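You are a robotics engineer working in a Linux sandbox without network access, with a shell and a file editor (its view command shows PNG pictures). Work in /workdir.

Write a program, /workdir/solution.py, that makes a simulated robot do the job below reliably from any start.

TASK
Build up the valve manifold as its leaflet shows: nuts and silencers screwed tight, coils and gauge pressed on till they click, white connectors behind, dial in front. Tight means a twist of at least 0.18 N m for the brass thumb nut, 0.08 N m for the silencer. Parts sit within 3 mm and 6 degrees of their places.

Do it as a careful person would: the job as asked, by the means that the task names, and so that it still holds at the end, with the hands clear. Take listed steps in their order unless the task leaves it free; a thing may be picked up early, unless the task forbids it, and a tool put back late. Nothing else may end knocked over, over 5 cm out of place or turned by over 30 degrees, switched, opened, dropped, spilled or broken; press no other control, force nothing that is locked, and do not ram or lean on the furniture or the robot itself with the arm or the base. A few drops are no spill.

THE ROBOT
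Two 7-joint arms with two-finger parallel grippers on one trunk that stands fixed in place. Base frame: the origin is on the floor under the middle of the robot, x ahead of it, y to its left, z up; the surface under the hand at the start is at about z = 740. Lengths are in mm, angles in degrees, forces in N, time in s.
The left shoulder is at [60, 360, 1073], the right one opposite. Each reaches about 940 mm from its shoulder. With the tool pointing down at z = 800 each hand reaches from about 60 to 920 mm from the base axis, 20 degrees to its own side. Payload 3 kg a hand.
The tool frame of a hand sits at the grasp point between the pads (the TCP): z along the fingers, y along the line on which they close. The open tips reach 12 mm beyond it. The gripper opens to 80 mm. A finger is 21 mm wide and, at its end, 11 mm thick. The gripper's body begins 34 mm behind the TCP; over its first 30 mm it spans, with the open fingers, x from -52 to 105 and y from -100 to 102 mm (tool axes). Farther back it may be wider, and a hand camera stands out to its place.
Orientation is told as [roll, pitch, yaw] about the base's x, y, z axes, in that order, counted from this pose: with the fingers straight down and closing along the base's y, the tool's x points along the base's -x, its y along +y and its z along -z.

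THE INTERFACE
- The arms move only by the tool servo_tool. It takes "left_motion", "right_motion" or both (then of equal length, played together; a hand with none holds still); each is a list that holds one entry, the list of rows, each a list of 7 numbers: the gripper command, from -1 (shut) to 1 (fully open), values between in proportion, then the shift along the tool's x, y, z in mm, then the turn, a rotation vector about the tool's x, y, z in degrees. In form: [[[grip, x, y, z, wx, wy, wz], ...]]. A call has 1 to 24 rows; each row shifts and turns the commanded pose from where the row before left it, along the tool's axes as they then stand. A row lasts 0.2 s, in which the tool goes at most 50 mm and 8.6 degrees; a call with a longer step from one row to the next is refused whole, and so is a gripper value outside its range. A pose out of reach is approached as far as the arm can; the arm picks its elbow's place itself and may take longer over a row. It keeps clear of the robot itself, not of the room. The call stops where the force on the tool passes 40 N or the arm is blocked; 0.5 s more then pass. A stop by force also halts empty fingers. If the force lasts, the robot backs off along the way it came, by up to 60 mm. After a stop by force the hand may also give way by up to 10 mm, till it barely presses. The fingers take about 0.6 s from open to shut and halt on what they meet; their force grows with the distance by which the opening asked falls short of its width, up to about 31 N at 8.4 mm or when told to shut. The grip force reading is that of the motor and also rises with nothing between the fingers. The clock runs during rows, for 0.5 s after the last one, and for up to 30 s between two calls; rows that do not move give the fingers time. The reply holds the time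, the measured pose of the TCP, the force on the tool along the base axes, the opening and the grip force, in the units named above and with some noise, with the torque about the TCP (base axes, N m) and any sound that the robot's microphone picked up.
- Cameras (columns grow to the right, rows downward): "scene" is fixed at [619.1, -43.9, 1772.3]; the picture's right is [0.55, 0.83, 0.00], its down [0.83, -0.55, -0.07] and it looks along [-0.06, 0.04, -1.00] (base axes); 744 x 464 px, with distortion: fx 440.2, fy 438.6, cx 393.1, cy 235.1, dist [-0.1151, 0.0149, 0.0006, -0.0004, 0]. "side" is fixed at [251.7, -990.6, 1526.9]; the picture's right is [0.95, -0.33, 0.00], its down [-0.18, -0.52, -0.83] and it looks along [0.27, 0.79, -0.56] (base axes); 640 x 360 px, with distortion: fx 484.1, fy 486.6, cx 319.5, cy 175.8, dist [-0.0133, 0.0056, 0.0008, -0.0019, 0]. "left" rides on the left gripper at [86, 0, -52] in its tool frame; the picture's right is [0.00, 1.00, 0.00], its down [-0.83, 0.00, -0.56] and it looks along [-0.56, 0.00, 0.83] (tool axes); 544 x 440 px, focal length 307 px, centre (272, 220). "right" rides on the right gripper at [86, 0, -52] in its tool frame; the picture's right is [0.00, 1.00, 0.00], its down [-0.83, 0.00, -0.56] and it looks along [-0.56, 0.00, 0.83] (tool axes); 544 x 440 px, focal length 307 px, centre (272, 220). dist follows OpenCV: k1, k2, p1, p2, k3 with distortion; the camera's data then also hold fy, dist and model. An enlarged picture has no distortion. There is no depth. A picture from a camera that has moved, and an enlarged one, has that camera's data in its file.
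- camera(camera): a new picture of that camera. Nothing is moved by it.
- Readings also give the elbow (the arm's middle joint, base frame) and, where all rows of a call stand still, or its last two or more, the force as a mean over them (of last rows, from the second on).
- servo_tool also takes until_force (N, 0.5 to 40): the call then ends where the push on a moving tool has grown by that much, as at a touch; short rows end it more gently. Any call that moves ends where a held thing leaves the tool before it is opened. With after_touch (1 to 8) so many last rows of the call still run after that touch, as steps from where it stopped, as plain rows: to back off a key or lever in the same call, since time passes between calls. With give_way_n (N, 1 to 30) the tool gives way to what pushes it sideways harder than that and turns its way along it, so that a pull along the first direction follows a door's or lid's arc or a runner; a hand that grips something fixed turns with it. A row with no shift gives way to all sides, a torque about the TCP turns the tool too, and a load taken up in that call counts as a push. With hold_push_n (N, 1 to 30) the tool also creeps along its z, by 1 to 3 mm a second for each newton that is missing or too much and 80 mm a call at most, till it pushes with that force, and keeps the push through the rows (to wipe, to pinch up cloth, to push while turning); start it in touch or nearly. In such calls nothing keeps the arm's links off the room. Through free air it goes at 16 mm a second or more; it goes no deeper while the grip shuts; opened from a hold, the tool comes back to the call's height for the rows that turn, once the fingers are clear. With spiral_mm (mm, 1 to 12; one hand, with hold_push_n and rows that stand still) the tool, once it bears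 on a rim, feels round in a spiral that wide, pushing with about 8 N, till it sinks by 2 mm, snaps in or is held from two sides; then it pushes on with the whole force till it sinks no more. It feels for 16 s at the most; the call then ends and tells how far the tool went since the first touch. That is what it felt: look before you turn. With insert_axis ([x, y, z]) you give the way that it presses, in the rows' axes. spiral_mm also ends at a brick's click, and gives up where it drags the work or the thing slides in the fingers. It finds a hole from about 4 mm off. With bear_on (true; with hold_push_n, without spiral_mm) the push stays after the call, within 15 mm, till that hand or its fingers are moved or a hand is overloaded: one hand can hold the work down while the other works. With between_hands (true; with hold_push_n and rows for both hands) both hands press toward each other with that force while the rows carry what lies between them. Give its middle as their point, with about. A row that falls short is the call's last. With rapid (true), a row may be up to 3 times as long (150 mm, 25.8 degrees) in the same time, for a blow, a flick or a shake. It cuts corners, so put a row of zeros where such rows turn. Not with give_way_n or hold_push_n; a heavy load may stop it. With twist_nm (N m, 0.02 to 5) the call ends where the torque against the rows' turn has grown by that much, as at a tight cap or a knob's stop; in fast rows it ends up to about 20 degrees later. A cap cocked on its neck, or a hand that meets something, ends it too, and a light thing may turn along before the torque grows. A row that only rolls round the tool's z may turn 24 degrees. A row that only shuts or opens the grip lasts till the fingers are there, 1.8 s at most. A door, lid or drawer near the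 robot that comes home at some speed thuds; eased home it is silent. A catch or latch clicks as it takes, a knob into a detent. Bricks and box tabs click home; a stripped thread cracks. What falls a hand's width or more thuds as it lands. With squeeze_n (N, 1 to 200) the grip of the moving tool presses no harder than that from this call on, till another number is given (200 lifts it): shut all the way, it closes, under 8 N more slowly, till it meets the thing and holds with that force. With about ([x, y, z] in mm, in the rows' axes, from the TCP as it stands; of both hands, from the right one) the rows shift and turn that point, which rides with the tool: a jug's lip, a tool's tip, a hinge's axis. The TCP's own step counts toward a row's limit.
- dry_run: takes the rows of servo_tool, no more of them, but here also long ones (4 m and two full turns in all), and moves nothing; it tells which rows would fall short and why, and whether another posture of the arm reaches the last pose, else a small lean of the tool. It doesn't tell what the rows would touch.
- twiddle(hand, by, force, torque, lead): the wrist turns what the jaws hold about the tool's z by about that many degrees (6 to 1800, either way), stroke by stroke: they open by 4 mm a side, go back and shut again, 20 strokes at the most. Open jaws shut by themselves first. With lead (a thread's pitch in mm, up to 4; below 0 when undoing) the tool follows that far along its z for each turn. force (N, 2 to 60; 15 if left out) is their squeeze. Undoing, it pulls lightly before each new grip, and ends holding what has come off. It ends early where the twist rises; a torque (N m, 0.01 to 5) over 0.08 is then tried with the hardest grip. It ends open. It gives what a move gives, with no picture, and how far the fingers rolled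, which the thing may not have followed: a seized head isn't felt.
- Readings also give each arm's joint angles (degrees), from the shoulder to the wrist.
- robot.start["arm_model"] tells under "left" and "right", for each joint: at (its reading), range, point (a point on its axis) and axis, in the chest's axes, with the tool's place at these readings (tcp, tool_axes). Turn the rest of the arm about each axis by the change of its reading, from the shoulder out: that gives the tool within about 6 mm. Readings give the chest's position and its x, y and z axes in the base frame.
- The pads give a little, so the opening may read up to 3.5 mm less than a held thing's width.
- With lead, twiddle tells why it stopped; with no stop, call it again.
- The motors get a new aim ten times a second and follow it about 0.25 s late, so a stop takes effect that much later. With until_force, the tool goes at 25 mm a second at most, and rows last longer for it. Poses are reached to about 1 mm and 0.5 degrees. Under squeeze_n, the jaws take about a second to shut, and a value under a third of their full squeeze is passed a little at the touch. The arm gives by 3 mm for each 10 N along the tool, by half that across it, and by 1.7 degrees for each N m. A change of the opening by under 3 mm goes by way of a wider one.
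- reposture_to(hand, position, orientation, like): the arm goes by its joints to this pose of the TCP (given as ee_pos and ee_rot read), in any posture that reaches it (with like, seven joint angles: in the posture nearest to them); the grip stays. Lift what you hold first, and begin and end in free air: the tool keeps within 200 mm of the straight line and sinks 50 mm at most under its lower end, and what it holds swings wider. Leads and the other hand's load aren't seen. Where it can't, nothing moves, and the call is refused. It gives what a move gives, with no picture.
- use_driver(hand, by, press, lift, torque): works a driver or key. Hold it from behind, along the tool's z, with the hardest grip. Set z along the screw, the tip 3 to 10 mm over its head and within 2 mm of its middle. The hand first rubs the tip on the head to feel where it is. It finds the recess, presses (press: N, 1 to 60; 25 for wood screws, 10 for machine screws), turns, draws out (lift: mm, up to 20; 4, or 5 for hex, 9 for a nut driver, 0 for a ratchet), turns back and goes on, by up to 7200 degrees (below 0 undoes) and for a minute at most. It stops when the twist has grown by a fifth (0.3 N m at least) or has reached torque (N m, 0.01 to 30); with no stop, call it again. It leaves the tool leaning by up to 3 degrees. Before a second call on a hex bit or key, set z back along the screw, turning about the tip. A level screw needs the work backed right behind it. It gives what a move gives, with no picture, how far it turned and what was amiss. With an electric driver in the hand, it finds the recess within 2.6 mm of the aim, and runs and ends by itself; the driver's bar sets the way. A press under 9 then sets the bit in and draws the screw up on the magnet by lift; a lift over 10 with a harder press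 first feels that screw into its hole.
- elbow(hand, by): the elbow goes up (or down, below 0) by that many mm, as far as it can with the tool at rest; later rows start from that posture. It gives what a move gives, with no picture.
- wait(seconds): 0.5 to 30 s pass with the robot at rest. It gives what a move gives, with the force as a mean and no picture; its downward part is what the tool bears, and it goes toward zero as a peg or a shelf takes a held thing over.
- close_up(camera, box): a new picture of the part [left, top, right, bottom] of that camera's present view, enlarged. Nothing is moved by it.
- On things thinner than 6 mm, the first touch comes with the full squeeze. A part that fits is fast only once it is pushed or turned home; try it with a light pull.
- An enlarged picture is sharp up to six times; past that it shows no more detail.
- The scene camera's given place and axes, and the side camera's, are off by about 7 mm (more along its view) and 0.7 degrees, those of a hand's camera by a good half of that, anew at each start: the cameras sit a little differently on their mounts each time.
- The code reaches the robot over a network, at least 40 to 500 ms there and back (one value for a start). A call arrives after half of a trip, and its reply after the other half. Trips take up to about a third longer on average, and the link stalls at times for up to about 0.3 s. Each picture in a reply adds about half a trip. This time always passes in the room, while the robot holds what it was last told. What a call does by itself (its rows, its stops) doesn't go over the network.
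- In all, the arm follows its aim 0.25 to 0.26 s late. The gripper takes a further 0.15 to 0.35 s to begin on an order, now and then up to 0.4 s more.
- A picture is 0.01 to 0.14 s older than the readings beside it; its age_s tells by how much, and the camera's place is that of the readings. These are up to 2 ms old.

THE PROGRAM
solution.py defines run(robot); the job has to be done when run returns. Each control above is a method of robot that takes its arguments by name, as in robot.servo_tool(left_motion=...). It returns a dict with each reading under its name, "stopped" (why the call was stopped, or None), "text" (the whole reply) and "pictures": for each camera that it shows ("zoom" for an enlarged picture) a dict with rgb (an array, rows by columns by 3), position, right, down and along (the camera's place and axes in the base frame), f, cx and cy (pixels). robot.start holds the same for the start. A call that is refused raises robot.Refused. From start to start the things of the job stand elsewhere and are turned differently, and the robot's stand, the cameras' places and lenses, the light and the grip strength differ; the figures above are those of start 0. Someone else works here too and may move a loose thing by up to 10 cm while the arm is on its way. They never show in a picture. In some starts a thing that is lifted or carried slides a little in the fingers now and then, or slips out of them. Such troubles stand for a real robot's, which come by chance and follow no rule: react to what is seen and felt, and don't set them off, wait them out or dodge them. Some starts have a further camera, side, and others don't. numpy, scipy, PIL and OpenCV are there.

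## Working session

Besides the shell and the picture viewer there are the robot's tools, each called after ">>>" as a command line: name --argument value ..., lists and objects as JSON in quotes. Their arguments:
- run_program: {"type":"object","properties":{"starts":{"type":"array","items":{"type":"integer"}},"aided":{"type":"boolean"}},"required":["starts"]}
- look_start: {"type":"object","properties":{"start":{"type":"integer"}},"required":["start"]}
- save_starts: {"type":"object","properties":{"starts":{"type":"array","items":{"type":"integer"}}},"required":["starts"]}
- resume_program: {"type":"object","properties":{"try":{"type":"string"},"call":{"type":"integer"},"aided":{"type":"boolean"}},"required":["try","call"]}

Start 0 reads:
t: 0.0
left_ee_pos: [584.1, 263.0, 1024.2]
left_ee_rot: [0.0, 0.0, 0.0]
left_ft_force: [-0.4, 0.4, 0.2]
left_wrist_torque: [-0.03, -0.02, 0.01]
left_gripper_width: 80.1
left_gripper_force: 0.0
left_joint angles: [6.9, 0.5, 3.6, 125.2, 0.0, 54.3, 10.5]
left_elbow: [142.9, 345.3, 1387.8]
right_ee_pos: [536.6, -182.8, 1094.8]
right_ee_rot: [0.0, 0.0, 0.0]
right_ft_force: [0.5, -0.6, 1.4]
right_wrist_torque: [0.01, 0.0, -0.01]
right_gripper_width: 80.1
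right_gripper_force: 0.0
right_joint angles: [14.4, -7.7, 5.7, 123.9, 0.9, 63.9, 19.7]
right_elbow: [94.7, -343.0, 1395.4]
chest position: [0.0, 0.1, 1072.8]
chest axes: [[1.0, 0.0, 0.0], [0.0, 1.0, 0.0], [0.0, 0.0, 1.0]]
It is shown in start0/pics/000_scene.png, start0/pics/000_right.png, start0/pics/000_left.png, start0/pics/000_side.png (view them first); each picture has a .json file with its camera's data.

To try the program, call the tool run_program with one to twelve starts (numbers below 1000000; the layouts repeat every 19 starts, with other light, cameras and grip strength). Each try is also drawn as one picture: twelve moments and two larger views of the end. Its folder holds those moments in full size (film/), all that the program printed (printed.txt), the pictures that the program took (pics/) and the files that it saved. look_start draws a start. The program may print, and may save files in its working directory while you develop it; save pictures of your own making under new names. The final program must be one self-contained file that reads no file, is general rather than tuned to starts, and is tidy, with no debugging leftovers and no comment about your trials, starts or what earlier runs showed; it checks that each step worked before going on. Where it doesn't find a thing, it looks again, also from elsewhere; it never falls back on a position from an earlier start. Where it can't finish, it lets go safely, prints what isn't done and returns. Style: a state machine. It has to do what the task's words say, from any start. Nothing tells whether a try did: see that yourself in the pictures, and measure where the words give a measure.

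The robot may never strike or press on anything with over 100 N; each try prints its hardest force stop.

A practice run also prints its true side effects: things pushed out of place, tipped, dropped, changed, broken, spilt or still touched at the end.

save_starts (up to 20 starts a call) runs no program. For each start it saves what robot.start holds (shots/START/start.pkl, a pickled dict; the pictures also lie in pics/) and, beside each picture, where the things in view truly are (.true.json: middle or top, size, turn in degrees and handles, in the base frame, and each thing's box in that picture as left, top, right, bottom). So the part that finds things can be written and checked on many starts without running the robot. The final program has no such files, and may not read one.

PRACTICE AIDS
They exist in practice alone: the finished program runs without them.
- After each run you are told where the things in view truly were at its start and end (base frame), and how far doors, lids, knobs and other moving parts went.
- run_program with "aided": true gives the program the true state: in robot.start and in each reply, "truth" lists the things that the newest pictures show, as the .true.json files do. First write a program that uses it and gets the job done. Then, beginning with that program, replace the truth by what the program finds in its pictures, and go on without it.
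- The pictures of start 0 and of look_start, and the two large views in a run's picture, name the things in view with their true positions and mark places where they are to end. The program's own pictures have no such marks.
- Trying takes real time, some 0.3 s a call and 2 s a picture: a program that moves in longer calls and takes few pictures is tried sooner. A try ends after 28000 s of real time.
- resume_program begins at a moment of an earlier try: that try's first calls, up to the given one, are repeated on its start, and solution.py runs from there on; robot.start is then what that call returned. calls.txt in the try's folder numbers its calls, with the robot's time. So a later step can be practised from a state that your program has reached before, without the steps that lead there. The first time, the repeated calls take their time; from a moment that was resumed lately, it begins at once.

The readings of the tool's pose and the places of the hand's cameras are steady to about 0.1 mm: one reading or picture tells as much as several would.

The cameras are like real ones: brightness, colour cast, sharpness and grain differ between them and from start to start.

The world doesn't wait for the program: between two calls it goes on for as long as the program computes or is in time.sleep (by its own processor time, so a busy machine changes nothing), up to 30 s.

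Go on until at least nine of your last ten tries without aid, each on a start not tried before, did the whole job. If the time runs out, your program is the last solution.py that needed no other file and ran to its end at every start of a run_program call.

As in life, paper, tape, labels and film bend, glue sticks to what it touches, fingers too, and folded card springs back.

```bash
cd /workdir; ls -laR . | head -50; cat start0/pics/*.json; nproc; free -g; python3 -V; python3 -c "import cv2, scipy, numpy; print(cv2.__version__, scipy.__version__, numpy.__version__)"; pip list 2>/dev/null
```

```text
.:
total 16
drwxr-xr-x  4 agent agent 4096 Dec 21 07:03 .
drwxr-xr-x 22 root  root  4096 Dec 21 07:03 ..
drwxr-xr-x  2 agent agent 4096 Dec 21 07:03 pics
drwxr-xr-x  3 agent agent 4096 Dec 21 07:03 start0

./pics:
total 8
drwxr-xr-x 2 agent agent 4096 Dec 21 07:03 .
drwxr-xr-x 4 agent agent 4096 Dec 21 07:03 ..

./start0:
total 12
drwxr-xr-x 3 agent agent 4096 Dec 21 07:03 .
drwxr-xr-x 4 agent agent 4096 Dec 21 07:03 ..
drwxr-xr-x 2 agent agent 4096 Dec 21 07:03 pics

./start0/pics:
total 1476
drwxr-xr-x 2 agent agent   4096 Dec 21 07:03 .
drwxr-xr-x 3 agent agent   4096 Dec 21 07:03 ..
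-rw-r--r-- 1 agent agent    193 Jan  1  1970 000_left.json
-rw-r--r-- 1 agent agent 296183 Jan  1  1970 000_left.png
-rw-r--r-- 1 agent agent    193 Jan  1  1970 000_right.json
-rw-r--r-- 1 agent agent 338734 Jan  1  1970 000_right.png
-rw-r--r-- 1 agent agent    273 Jan  1  1970 000_scene.json
-rw-r--r-- 1 agent agent 490514 Jan  1  1970 000_scene.png
-rw-r--r-- 1 agent agent    274 Jan  1  1970 000_side.json
-rw-r--r-- 1 agent agent 353459 Jan  1  1970 000_side.png
{"position": [498.1, 263.1, 1076.4], "right": [-0.0012, 1.0, 0.0003], "down": [0.8264, 0.0009, 0.5631], "along": [0.5631, 0.0008, -0.8264], "f": 306.9, "cx": 272.0, "cy": 220.0, "age_s": 0.035}{"position": [450.2, -182.0, 1147.5], "right": [-0.0013, 1.0, 0.0003], "down": [0.8265, 0.0009, 0.5629], "along": [0.5629, 0.001, -0.8265], "f": 306.9, "cx": 272.0, "cy": 220.0, "age_s": 0.035}{"position": [619.1, -43.9, 1772.3], "right": [0.551, 0.8345, 0.0], "down": [0.8323, -0.5496, -0.0717], "along": [-0.0598, 0.0395, -0.9974], "f": 440.2, "cx": 393.1, "cy": 235.1, "fy": 438.6, "dist": [-0.1151, 0.0149, 0.0006, -0.0004, 0], "model": "radial", "age_s": 0.017}{"position": [251.7, -990.6, 1526.9], "right": [0.9451, -0.3268, 0.0], "down": [-0.1814, -0.5245, -0.8318], "along": [0.2719, 0.7862, -0.555], "f": 484.1, "cx": 319.5, "cy": 175.8, "fy": 486.6, "dist": [-0.0133, 0.0056, 0.0008, -0.0019, 0], "model": "radial", "age_s": 0.03}2
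               total        used        free      shared  buff/cache   available
Mem:               3           0           3           0           0           3
Swap:              0           0           0
Python 3.13.15
4.12.0 1.16.1 2.3.5
```

View /workdir/start0/pics/000_scene.png

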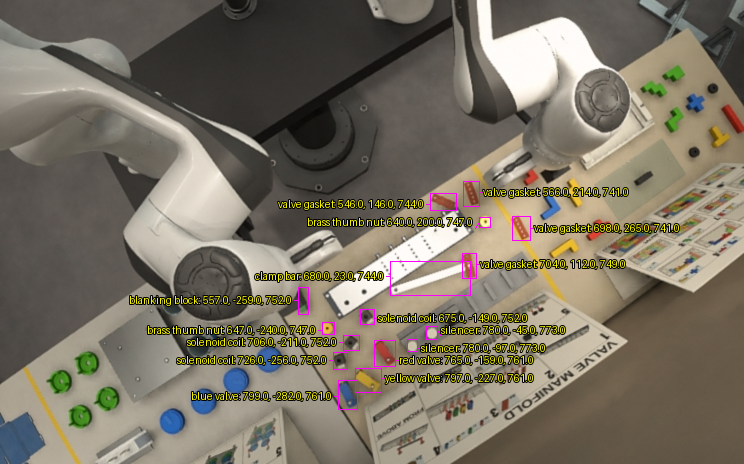

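View /workdir/start0/pics/000_right.png

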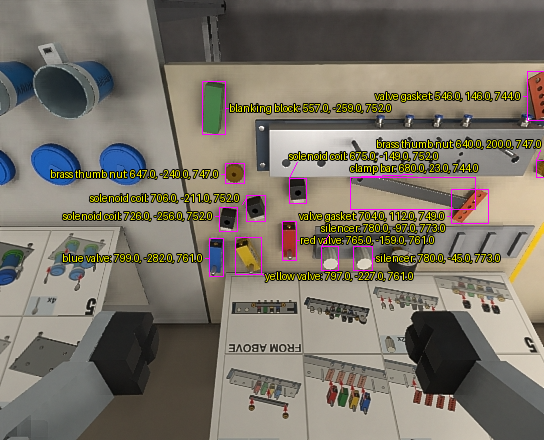

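View /workdir/start0/pics/000_left.png

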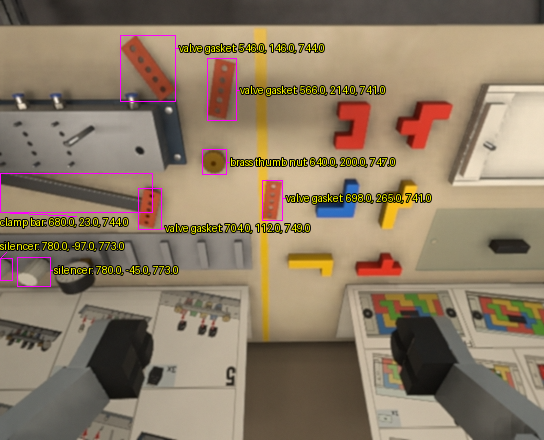

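View /workdir/start0/pics/000_side.png

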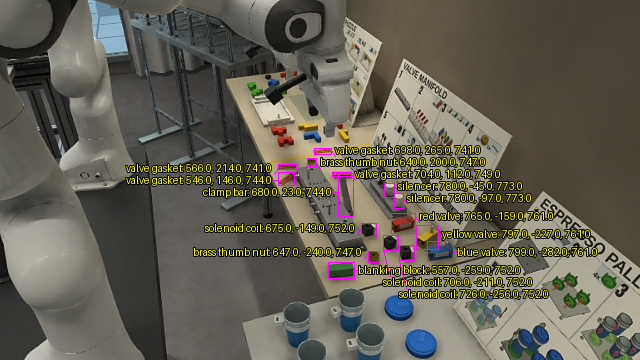

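>>> save_starts --starts '[0,1,2,3,4,5,6,7,8,9,10,11,12,13,14,15,16,17,18]'

```text
shots/0: start.pkl, pics/000_scene.true.json, pics/000_right.true.json, pics/000_left.true.json, pics/000_side.true.json
shots/1: start.pkl, pics/000_scene.true.json, pics/000_right.true.json, pics/000_left.true.json, pics/000_side.true.json
shots/2: start.pkl, pics/000_scene.true.json, pics/000_right.true.json, pics/000_left.true.json, pics/000_side.true.json
shots/3: start.pkl, pics/000_scene.true.json, pics/000_right.true.json, pics/000_left.true.json, pics/000_side.true.json
shots/4: start.pkl, pics/000_scene.true.json, pics/000_right.true.json, pics/000_left.true.json, pics/000_side.true.json
shots/5: start.pkl, pics/000_scene.true.json, pics/000_right.true.json, pics/000_left.true.json, pics/000_side.true.json
shots/6: start.pkl, pics/000_scene.true.json, pics/000_right.true.json, pics/000_left.true.json, pics/000_side.true.json
shots/7: start.pkl, pics/000_scene.true.json, pics/000_right.true.json, pics/000_left.true.json, pics/000_side.true.json
shots/8: start.pkl, pics/000_scene.true.json, pics/000_right.true.json, pics/000_left.true.json, pics/000_side.true.json
shots/9: start.pkl, pics/000_scene.true.json, pics/000_right.true.json, pics/000_left.true.json, pics/000_side.true.json
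shots/10: start.pkl, pics/000_scene.true.json, pics/000_right.true.json, pics/000_left.true.json, pics/000_side.true.json
shots/11: start.pkl, pics/000_scene.true.json, pics/000_right.true.json, pics/000_left.true.json, pics/000_side.true.json
shots/12: start.pkl, pics/000_scene.true.json, pics/000_right.true.json, pics/000_left.true.json, pics/000_side.true.json
shots/13: start.pkl, pics/000_scene.true.json, pics/000_right.true.json, pics/000_left.true.json, pics/000_side.true.json
shots/14: start.pkl, pics/000_scene.true.json, pics/000_right.true.json, pics/000_left.true.json, pics/000_side.true.json
shots/15: start.pkl, pics/000_scene.true.json, pics/000_right.true.json, pics/000_left.true.json, pics/000_side.true.json
shots/16: start.pkl, pics/000_scene.true.json, pics/000_right.true.json, pics/000_left.true.json, pics/000_side.true.json
shots/17: start.pkl, pics/000_scene.true.json, pics/000_right.true.json, pics/000_left.true.json, pics/000_side.true.json
shots/18: start.pkl, pics/000_scene.true.json, pics/000_right.true.json, pics/000_left.true.json, pics/000_side.true.json
```

```bash
cd /workdir; ls -R shots/0; cat shots/0/pics/000_scene.true.json; echo; python3 -c "
import pickle
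s=pickle.load(open('shots/0/start.pkl','rb'))
for k,v in s.items():
    if k=='pictures':
        for c,p in v.items(): print(c,{a:(b.shape if hasattr(b,'shape') else b) for a,b in p.items()})
    else: print(k,':',v)
"
```

```text
shots/0:
pics
start.pkl

shots/0/pics:
000_left.json
000_left.png
000_left.true.json
000_right.json
000_right.png
000_right.true.json
000_scene.json
000_scene.png
000_scene.true.json
000_side.json
000_side.png
000_side.true.json
{"time_s": 0.0, "things": [{"name": "valve gasket", "centre": [546.0, 146.0, 744.0], "size": [20.0, 56.0, 2.0], "yaw": -58.0, "tilt": 6, "foot_top_z": [740.0, 749.0], "box": [430, 193, 456, 210]}, {"name": "valve gasket", "centre": [698.0, 265.0, 741.0], "size": [20.0, 56.0, 2.0], "yaw": 84.0, "tilt": 0, "foot_top_z": [740.0, 742.0], "box": [512, 216, 530, 240]}, {"name": "valve gasket", "centre": [566.0, 214.0, 741.0], "size": [20.0, 56.0, 2.0], "yaw": 75.0, "tilt": 0, "foot_top_z": [740.0, 742.0], "box": [463, 181, 479, 206]}, {"name": "valve gasket", "centre": [704.0, 112.0, 749.0], "size": [20.0, 56.0, 2.0], "yaw": 69.0, "tilt": 0, "foot_top_z": [748.0, 750.0], "box": [462, 253, 476, 278]}, {"name": "blue valve", "centre": [799.0, -282.0, 761.0], "size": [20.0, 56.0, 43.0], "yaw": -97.0, "tilt": 0, "foot_top_z": [740.0, 783.0], "box": [338, 380, 357, 409]}, {"name": "yellow valve", "centre": [797.0, -227.0, 761.0], "size": [20.0, 56.0, 43.0], "yaw": -69.0, "tilt": 0, "foot_top_z": [740.0, 783.0], "box": [355, 368, 381, 392]}, {"name": "red valve", "centre": [765.0, -159.0, 761.0], "size": [20.0, 56.0, 43.0], "yaw": -88.0, "tilt": 0, "foot_top_z": [740.0, 783.0], "box": [374, 340, 395, 366]}, {"name": "blanking block", "centre": [557.0, -259.0, 752.0], "size": [20.0, 56.0, 24.0], "yaw": -101.0, "tilt": 0, "foot_top_z":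 [740.0, 764.0], "box": [298, 287, 308, 314]}, {"name": "clamp bar", "centre": [680.0, 23.0, 744.0], "size": [194.0, 18.0, 8.0], "yaw": 75.0, "tilt": 0, "foot_top_z": [740.0, 748.0], "box": [390, 261, 470, 295]}, {"name": "solenoid coil", "centre": [675.0, -149.0, 752.0], "size": [22.0, 30.0, 24.0], "yaw": -84.0, "tilt": 0, "foot_top_z": [740.0, 764.0], "box": [360, 309, 374, 324]}, {"name": "solenoid coil", "centre": [706.0, -211.0, 752.0], "size": [22.0, 30.0, 24.0], "yaw": -71.0, "tilt": 0, "foot_top_z": [740.0, 764.0], "box": [343, 335, 359, 350]}, {"name": "solenoid coil", "centre": [726.0, -256.0, 752.0], "size": [22.0, 30.0, 24.0], "yaw": -103.0, "tilt": 0, "foot_top_z": [740.0, 764.0], "box": [333, 352, 347, 369]}, {"name": "brass thumb nut", "centre": [640.0, 200.0, 747.0], "size": [26.0, 26.0, 15.0], "yaw": -79.0, "tilt": 0, "foot_top_z": [740.0, 755.0], "box": [479, 217, 490, 227]}, {"name": "silencer", "centre": [780.0, -45.0, 773.0], "size": [22.0, 22.0, 42.0], "yaw": 0.0, "tilt": 0, "foot_top_z": [752.0, 794.0], "box": [426, 326, 437, 339]}, {"name": "brass thumb nut", "centre": [647.0, -240.0, 747.0], "size": [26.0, 26.0, 15.0], "yaw": 33.0, "tilt": 0, "foot_top_z": [740.0, 755.0], "box": [322, 322, 334, 334]}, {"name": "silencer", "centre": [780.0, -97.0, 773.0], "size": [22.0, 22.0, 42.0], "yaw": 0.0, "tilt": 0, "foot_top_z": [752.0, 794.0], "box": [407, 339, 417, 351]}]}
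stopped : None
text : t: 0.0
left_ee_pos: [584.1, 263.0, 1024.2]
left_ee_rot: [0.0, 0.0, 0.0]
left_ft_force: [-0.4, 0.4, 0.2]
left_wrist_torque: [-0.03, -0.02, 0.01]
left_gripper_width: 80.1
left_gripper_force: 0.0
left_joint angles: [6.9, 0.5, 3.6, 125.2, 0.0, 54.3, 10.5]
left_elbow: [142.9, 345.3, 1387.8]
right_ee_pos: [536.6, -182.8, 1094.8]
right_ee_rot: [0.0, 0.0, 0.0]
right_ft_force: [0.5, -0.6, 1.4]
right_wrist_torque: [0.01, 0.0, -0.01]
right_gripper_width: 80.1
right_gripper_force: 0.0
right_joint angles: [14.4, -7.7, 5.7, 123.9, 0.9, 63.9, 19.7]
right_elbow: [94.7, -343.0, 1395.4]
chest position: [0.0, 0.1, 1072.8]
chest axes: [[1.0, 0.0, 0.0], [0.0, 1.0, 0.0], [0.0, 0.0, 1.0]]
t : 0.0
left_ee_pos : [584.1, 263.0, 1024.2]
left_ee_rot : [0.0, 0.0, 0.0]
left_ft_force : [-0.4, 0.4, 0.2]
left_wrist_torque : [-0.03, -0.02, 0.01]
left_gripper_width : 80.1
left_gripper_force : 0.0
left_joint angles : [6.9, 0.5, 3.6, 125.2, 0.0, 54.3, 10.5]
left_elbow : [142.9, 345.3, 1387.8]
right_ee_pos : [536.6, -182.8, 1094.8]
right_ee_rot : [0.0, 0.0, 0.0]
right_ft_force : [0.5, -0.6, 1.4]
right_wrist_torque : [0.01, 0.0, -0.01]
right_gripper_width : 80.1
right_gripper_force : 0.0
right_joint angles : [14.4, -7.7, 5.7, 123.9, 0.9, 63.9, 19.7]
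right_elbow : [94.7, -343.0, 1395.4]
chest position : [0.0, 0.1, 1072.8]
chest axes : [[1.0, 0.0, 0.0], [0.0, 1.0, 0.0], [0.0, 0.0, 1.0]]
scene {'position': (3,), 'right': (3,), 'down': (3,), 'along': (3,), 'f': 440.2, 'cx': 393.1, 'cy': 235.1, 'fy': 438.6, 'dist': (5,), 'model': 'radial', 'age_s': 0.017, 'rgb': (464, 744, 3)}
right {'position': (3,), 'right': (3,), 'down': (3,), 'along': (3,), 'f': 306.9, 'cx': 272.0, 'cy': 220.0, 'age_s': 0.035, 'rgb': (440, 544, 3)}
left {'position': (3,), 'right': (3,), 'down': (3,), 'along': (3,), 'f': 306.9, 'cx': 272.0, 'cy': 220.0, 'age_s': 0.035, 'rgb': (440, 544, 3)}
side {'position': (3,), 'right': (3,), 'down': (3,), 'along': (3,), 'f': 484.1, 'cx': 319.5, 'cy': 175.8, 'fy': 486.6, 'dist': (5,), 'model': 'radial', 'age_s': 0.03, 'rgb': (360, 640, 3)}
arm_model : {'left': {'at': [6.86, 0.47, 3.62, 125.23, -0.04, 54.3, 10.5], 'range': [[-164.0, 164.0], [-99.0, 99.0], [-164.0, 164.0], [6.0, 174.0], [-164.0, 164.0], [-33.0, 179.0], [-209.0, 119.0]], 'point': [[60.0, 360.0, 0.0], [60.0, 360.0, 0.0], [62.6, 359.7, 316.0], [143.7, 344.7, 315.3], [497.7, 279.1, 158.2], [497.7, 279.1, 158.2], [584.2, 263.1, 51.2]], 'axis': [[0.0, 0.0, -1.0], [0.1195, 0.9928, 0.0], [-0.0082, 0.001, -1.0], [0.1819, 0.9833, -0.0005], [-0.7985, 0.148, 0.5835], [0.1823, 0.9832, 0.0], [0.0, -0.0001, 1.0]], 'slides': [False, False, False, False, False, False, False], 'tcp': [584.2, 263.1, -48.8], 'tool_axes': [[-1.0, 0.0001, 0.0], [0.0001, 1.0, 0.0001], [0.0, 0.0001, -1.0]]}, 'right': {'at': [14.44, -7.74, 5.72, 123.86, 0.86, 63.85, 19.73], 'range': [[-164.0, 164.0], [-99.0, 99.0], [-164.0, 164.0], [6.0, 174.0], [-164.0, 164.0], [-33.0, 179.0], [-209.0, 119.0]], 'point': [[60.0, -360.0, 0.0], [60.0, -360.0, 0.0], [18.8, -370.6, 313.1], [95.5, -342.4, 324.2],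 [453.8, -212.6, 229.0], [453.8, -212.6, 229.0], [536.6, -182.9, 122.0]], 'axis': [[0.0, 0.0, 1.0], [-0.2493, 0.9684, 0.0], [-0.1304, -0.0336, 0.9909], [-0.3438, 0.939, -0.0134], [0.8449, 0.303, -0.4408], [-0.3376, 0.9413, 0.0], [-0.0001, 0.0, -1.0]], 'slides': [False, False, False, False, False, False, False], 'tcp': [536.6, -182.9, 22.0], 'tool_axes': [[-1.0, 0.0, 0.0001], [0.0, 1.0, 0.0], [-0.0001, 0.0, -1.0]]}}
```

```bash
cd /workdir; python3 -c "
import pickle,cv2,numpy as np, json
for cam,sc in (('scene',1),('right',1),('left',1)):
    ims=[]
    for i in range(19):
        s=pickle.load(open(f'shots/{i}/start.pkl','rb'))
        im=s['pictures'][cam]['rgb'][:,:,::-1].copy()
        if cam=='scene': print(i,[ (c,p['rgb'].shape,p['f'],p['position'].tolist()) for c,p in s['pictures'].items()], s['left_ee_pos'], s['right_ee_pos'],s['left_ee_rot'],s['right_ee_rot'],s['chest position'])
        im=cv2.resize(im,(600,400) if cam=='scene' else (544,440))
        cv2.putText(im,str(i),(5,25),0,1,(0,0,255),2)
        ims.append(im)
    for k in range(0,18,9):
        g=np.vstack([np.hstack(ims[k+r*3:k+r*3+3]) for r in range(3)])
        cv2.imwrite(f'/tmp/m_{cam}_{k}.png',g)
"
```

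```text
0 [('scene', (464, 744, 3), 440.2, [619.1, -43.9, 1772.3]), ('right', (440, 544, 3), 306.9, [450.2, -182.0, 1147.5]), ('left', (440, 544, 3), 306.9, [498.1, 263.1, 1076.4]), ('side', (360, 640, 3), 484.1, [251.7, -990.6, 1526.9])] [584.1, 263.0, 1024.2] [536.6, -182.8, 1094.8] [0.0, 0.0, 0.0] [0.0, 0.0, 0.0] [0.0, 0.1, 1072.8]
1 [('scene', (464, 744, 3), 504.6, [371.4, 21.2, 1744.2]), ('right', (440, 544, 3), 306.9, [487.1, -271.2, 1166.1]), ('left', (440, 544, 3), 306.9, [508.6, 280.7, 1078.7]), ('side', (360, 640, 3), 412.6, [728.3, -496.9, 1577.8])] [595.0, 280.9, 1026.6] [573.0, -270.9, 1113.9] [0.0, 0.0, 0.0] [0.0, 0.0, 0.0] [0.2, -0.1, 1072.9]
2 [('scene', (464, 744, 3), 482.0, [831.9, -245.5, 1707.7]), ('right', (440, 544, 3), 306.9, [464.8, -260.9, 1112.7]), ('left', (440, 544, 3), 306.9, [414.9, 164.7, 1101.8]), ('side', (360, 640, 3), 484.1, [154.3, 1052.8, 1991.6])] [501.1, 164.6, 1049.6] [551.1, -261.6, 1060.2] [0.0, 0.0, 0.0] [0.0, 0.0, 0.0] [0.1, -0.1, 1072.9]
3 [('scene', (464, 744, 3), 592.7, [287.1, 252.4, 2047.7]), ('right', (440, 544, 3), 306.9, [500.8, -188.9, 1116.9]), ('left', (440, 544, 3), 306.9, [392.0, 255.4, 1070.6]), ('side', (360, 640, 3), 484.1, [270.4, -653.1, 1324.6])] [478.1, 255.5, 1018.4] [586.6, -189.7, 1064.4] [0.0, 0.0, 0.0] [0.0, 0.0, 0.0] [-0.2, -0.1, 1073.0]
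4 [('scene', (464, 744, 3), 541.3, [268.5, -4.5, 1693.0]), ('right', (440, 544, 3), 306.9, [493.5, -264.1, 1150.1]), ('left', (440, 544, 3), 306.9, [497.7, 228.4, 1169.4]), ('side', (360, 640, 3), 428.7, [780.9, 475.4, 1568.4])] [584.0, 228.1, 1117.2] [580.4, -263.6, 1097.7] [0.0, 0.0, 0.0] [0.0, 0.0, 0.0] [0.0, -0.0, 1073.2]
5 [('scene', (464, 744, 3), 592.7, [422.8, -319.1, 1714.4]), ('right', (440, 544, 3), 306.9, [370.6, -264.8, 1163.6]), ('left', (440, 544, 3), 306.9, [418.8, 195.8, 1074.1]), ('side', (360, 640, 3), 484.1, [708.9, -837.4, 1842.5])] [504.8, 195.6, 1021.6] [456.5, -264.8, 1111.3] [0.0, 0.0, -0.1] [0.0, 0.0, 0.0] [0.0, -0.3, 1073.0]
6 [('scene', (464, 744, 3), 557.0, [439.0, -45.8, 1716.6]), ('right', (440, 544, 3), 306.9, [469.8, -260.6, 1083.0]), ('left', (440, 544, 3), 306.9, [496.7, 212.0, 1133.0]), ('side', (360, 640, 3), 406.8, [913.2, 596.1, 1338.5])] [583.4, 212.2, 1080.9] [555.8, -259.9, 1030.6] [0.0, 0.0, 0.0] [0.0, 0.0, 0.0] [-0.0, -0.1, 1073.0]
7 [('scene', (464, 744, 3), 547.1, [329.0, -76.0, 1681.8]), ('right', (440, 544, 3), 306.9, [416.6, -353.4, 1101.5]), ('left', (440, 544, 3), 306.9, [507.6, 150.1, 1118.1]), ('side', (360, 640, 3), 413.1, [734.6, -756.4, 1390.0])] [594.0, 149.8, 1066.0] [503.4, -353.3, 1049.2] [0.0, 0.0, 0.0] [0.0, 0.0, 0.0] [0.1, -0.1, 1072.9]
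8 [('scene', (464, 744, 3), 503.2, [668.2, 176.2, 1744.6]), ('right', (440, 544, 3), 306.9, [546.4, -202.1, 1090.1]), ('left', (440, 544, 3), 306.9, [424.5, 231.8, 1101.0]), ('side', (360, 640, 3), 448.6, [286.9, -706.8, 1243.7])] [510.6, 231.8, 1048.9] [633.2, -202.6, 1038.1] [0.0, 0.0, 0.0] [0.0, 0.0, 0.0] [0.2, 0.1, 1072.9]
9 [('scene', (464, 744, 3), 532.3, [455.6, -100.8, 1744.8]), ('right', (440, 544, 3), 306.9, [393.1, -262.9, 1124.2]), ('left', (440, 544, 3), 306.9, [549.2, 149.9, 1111.6]), ('side', (360, 640, 3), 456.2, [509.7, -680.1, 1517.1])] [635.5, 149.9, 1059.4] [479.6, -263.4, 1072.1] [0.0, 0.0, 0.0] [0.0, 0.0, 0.0] [-0.1, -0.1, 1073.2]
10 [('scene', (464, 744, 3), 531.5, [461.9, 104.0, 1736.5]), ('right', (440, 544, 3), 306.9, [498.9, -240.5, 1124.2]), ('left', (440, 544, 3), 306.9, [383.7, 232.5, 1068.5]), ('side', (360, 640, 3), 447.5, [451.5, 653.3, 1460.3])] [470.5, 232.4, 1016.2] [585.2, -240.2, 1071.9] [0.0, 0.0, 0.0] [0.0, 0.0, 0.0] [0.1, -0.1, 1073.3]
11 [('scene', (464, 744, 3), 540.9, [399.3, 218.1, 1723.0]), ('right', (440, 544, 3), 306.9, [535.5, -116.2, 1068.9]), ('left', (440, 544, 3), 306.9, [382.9, 332.4, 1111.4]), ('side', (360, 640, 3), 484.1, [219.9, -1171.4, 1821.3])] [469.5, 332.3, 1058.9] [622.0, -115.6, 1016.6] [0.0, 0.0, 0.0] [0.0, 0.0, 0.0] [0.1, -0.0, 1072.9]
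12 [('scene', (464, 744, 3), 530.0, [471.1, -18.9, 1712.2]), ('right', (440, 544, 3), 306.9, [392.0, -268.8, 1070.4]), ('left', (440, 544, 3), 306.9, [447.9, 112.1, 1092.6]), ('side', (360, 640, 3), 368.6, [795.6, -520.5, 1581.4])] [534.4, 112.1, 1040.2] [478.9, -268.3, 1017.9] [0.0, 0.0, 0.0] [0.0, 0.0, 0.0] [0.0, 0.0, 1073.0]
13 [('scene', (464, 744, 3), 592.7, [439.3, -251.1, 1766.2]), ('right', (440, 544, 3), 306.9, [380.0, -252.2, 1112.9]), ('left', (440, 544, 3), 306.9, [534.5, 224.3, 1158.7]), ('side', (360, 640, 3), 419.5, [667.3, -782.1, 1428.6])] [621.1, 224.7, 1106.5] [466.1, -251.8, 1060.7] [0.0, 0.0, 0.0] [0.0, 0.0, 0.0] [0.0, 0.0, 1072.8]
14 [('scene', (464, 744, 3), 517.1, [500.6, 232.4, 1704.6]), ('right', (440, 544, 3), 306.9, [532.2, -226.5, 1086.5]), ('left', (440, 544, 3), 306.9, [403.5, 156.5, 1161.3]), ('side', (360, 640, 3), 484.1, [776.6, 985.4, 2122.9])] [489.4, 156.7, 1108.9] [617.8, -226.9, 1034.3] [0.0, 0.0, 0.0] [0.0, 0.0, 0.0] [0.1, -0.1, 1073.0]
15 [('scene', (464, 744, 3), 501.8, [746.3, -25.7, 1750.1]), ('right', (440, 544, 3), 306.9, [455.2, -200.9, 1166.1]), ('left', (440, 544, 3), 306.9, [465.2, 156.7, 1153.1]), ('side', (360, 640, 3), 484.1, [185.6, 965.3, 1188.1])] [553.5, 156.5, 1101.8] [542.3, -201.2, 1113.8] [0.0, 0.0, 0.0] [0.0, 0.0, 0.0] [0.0, -0.1, 1073.1]
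16 [('scene', (464, 744, 3), 554.0, [403.4, -64.7, 1724.5]), ('right', (440, 544, 3), 306.9, [390.6, -207.7, 1160.4]), ('left', (440, 544, 3), 306.9, [541.8, 267.6, 1103.8]), ('side', (360, 640, 3), 484.1, [113.7, -1234.7, 1770.0])] [628.4, 267.6, 1051.5] [477.1, -207.1, 1108.3] [0.0, 0.0, 0.0] [0.0, 0.0, 0.0] [-0.1, -0.1, 1073.1]
17 [('scene', (464, 744, 3), 540.8, [687.9, 49.0, 1759.6]), ('right', (440, 544, 3), 306.9, [449.4, -234.5, 1108.4]), ('left', (440, 544, 3), 306.9, [557.5, 270.0, 1145.6]), ('side', (360, 640, 3), 484.1, [281.8, 541.4, 1421.5])] [643.8, 270.1, 1093.3] [535.4, -235.2, 1055.9] [0.0, 0.0, 0.0] [0.0, 0.0, 0.0] [-0.2, 0.1, 1073.1]
18 [('scene', (464, 744, 3), 557.1, [434.2, 219.6, 1715.2]), ('right', (440, 544, 3), 306.9, [545.2, -144.0, 1115.3]), ('left', (440, 544, 3), 306.9, [371.4, 271.8, 1103.2]), ('side', (360, 640, 3), 484.1, [732.8, 774.1, 1824.9])] [457.9, 272.0, 1050.8] [631.2, -143.8, 1062.8] [0.0, 0.0, 0.0] [0.0, 0.0, 0.0] [-0.1, 0.1, 1073.0]
```

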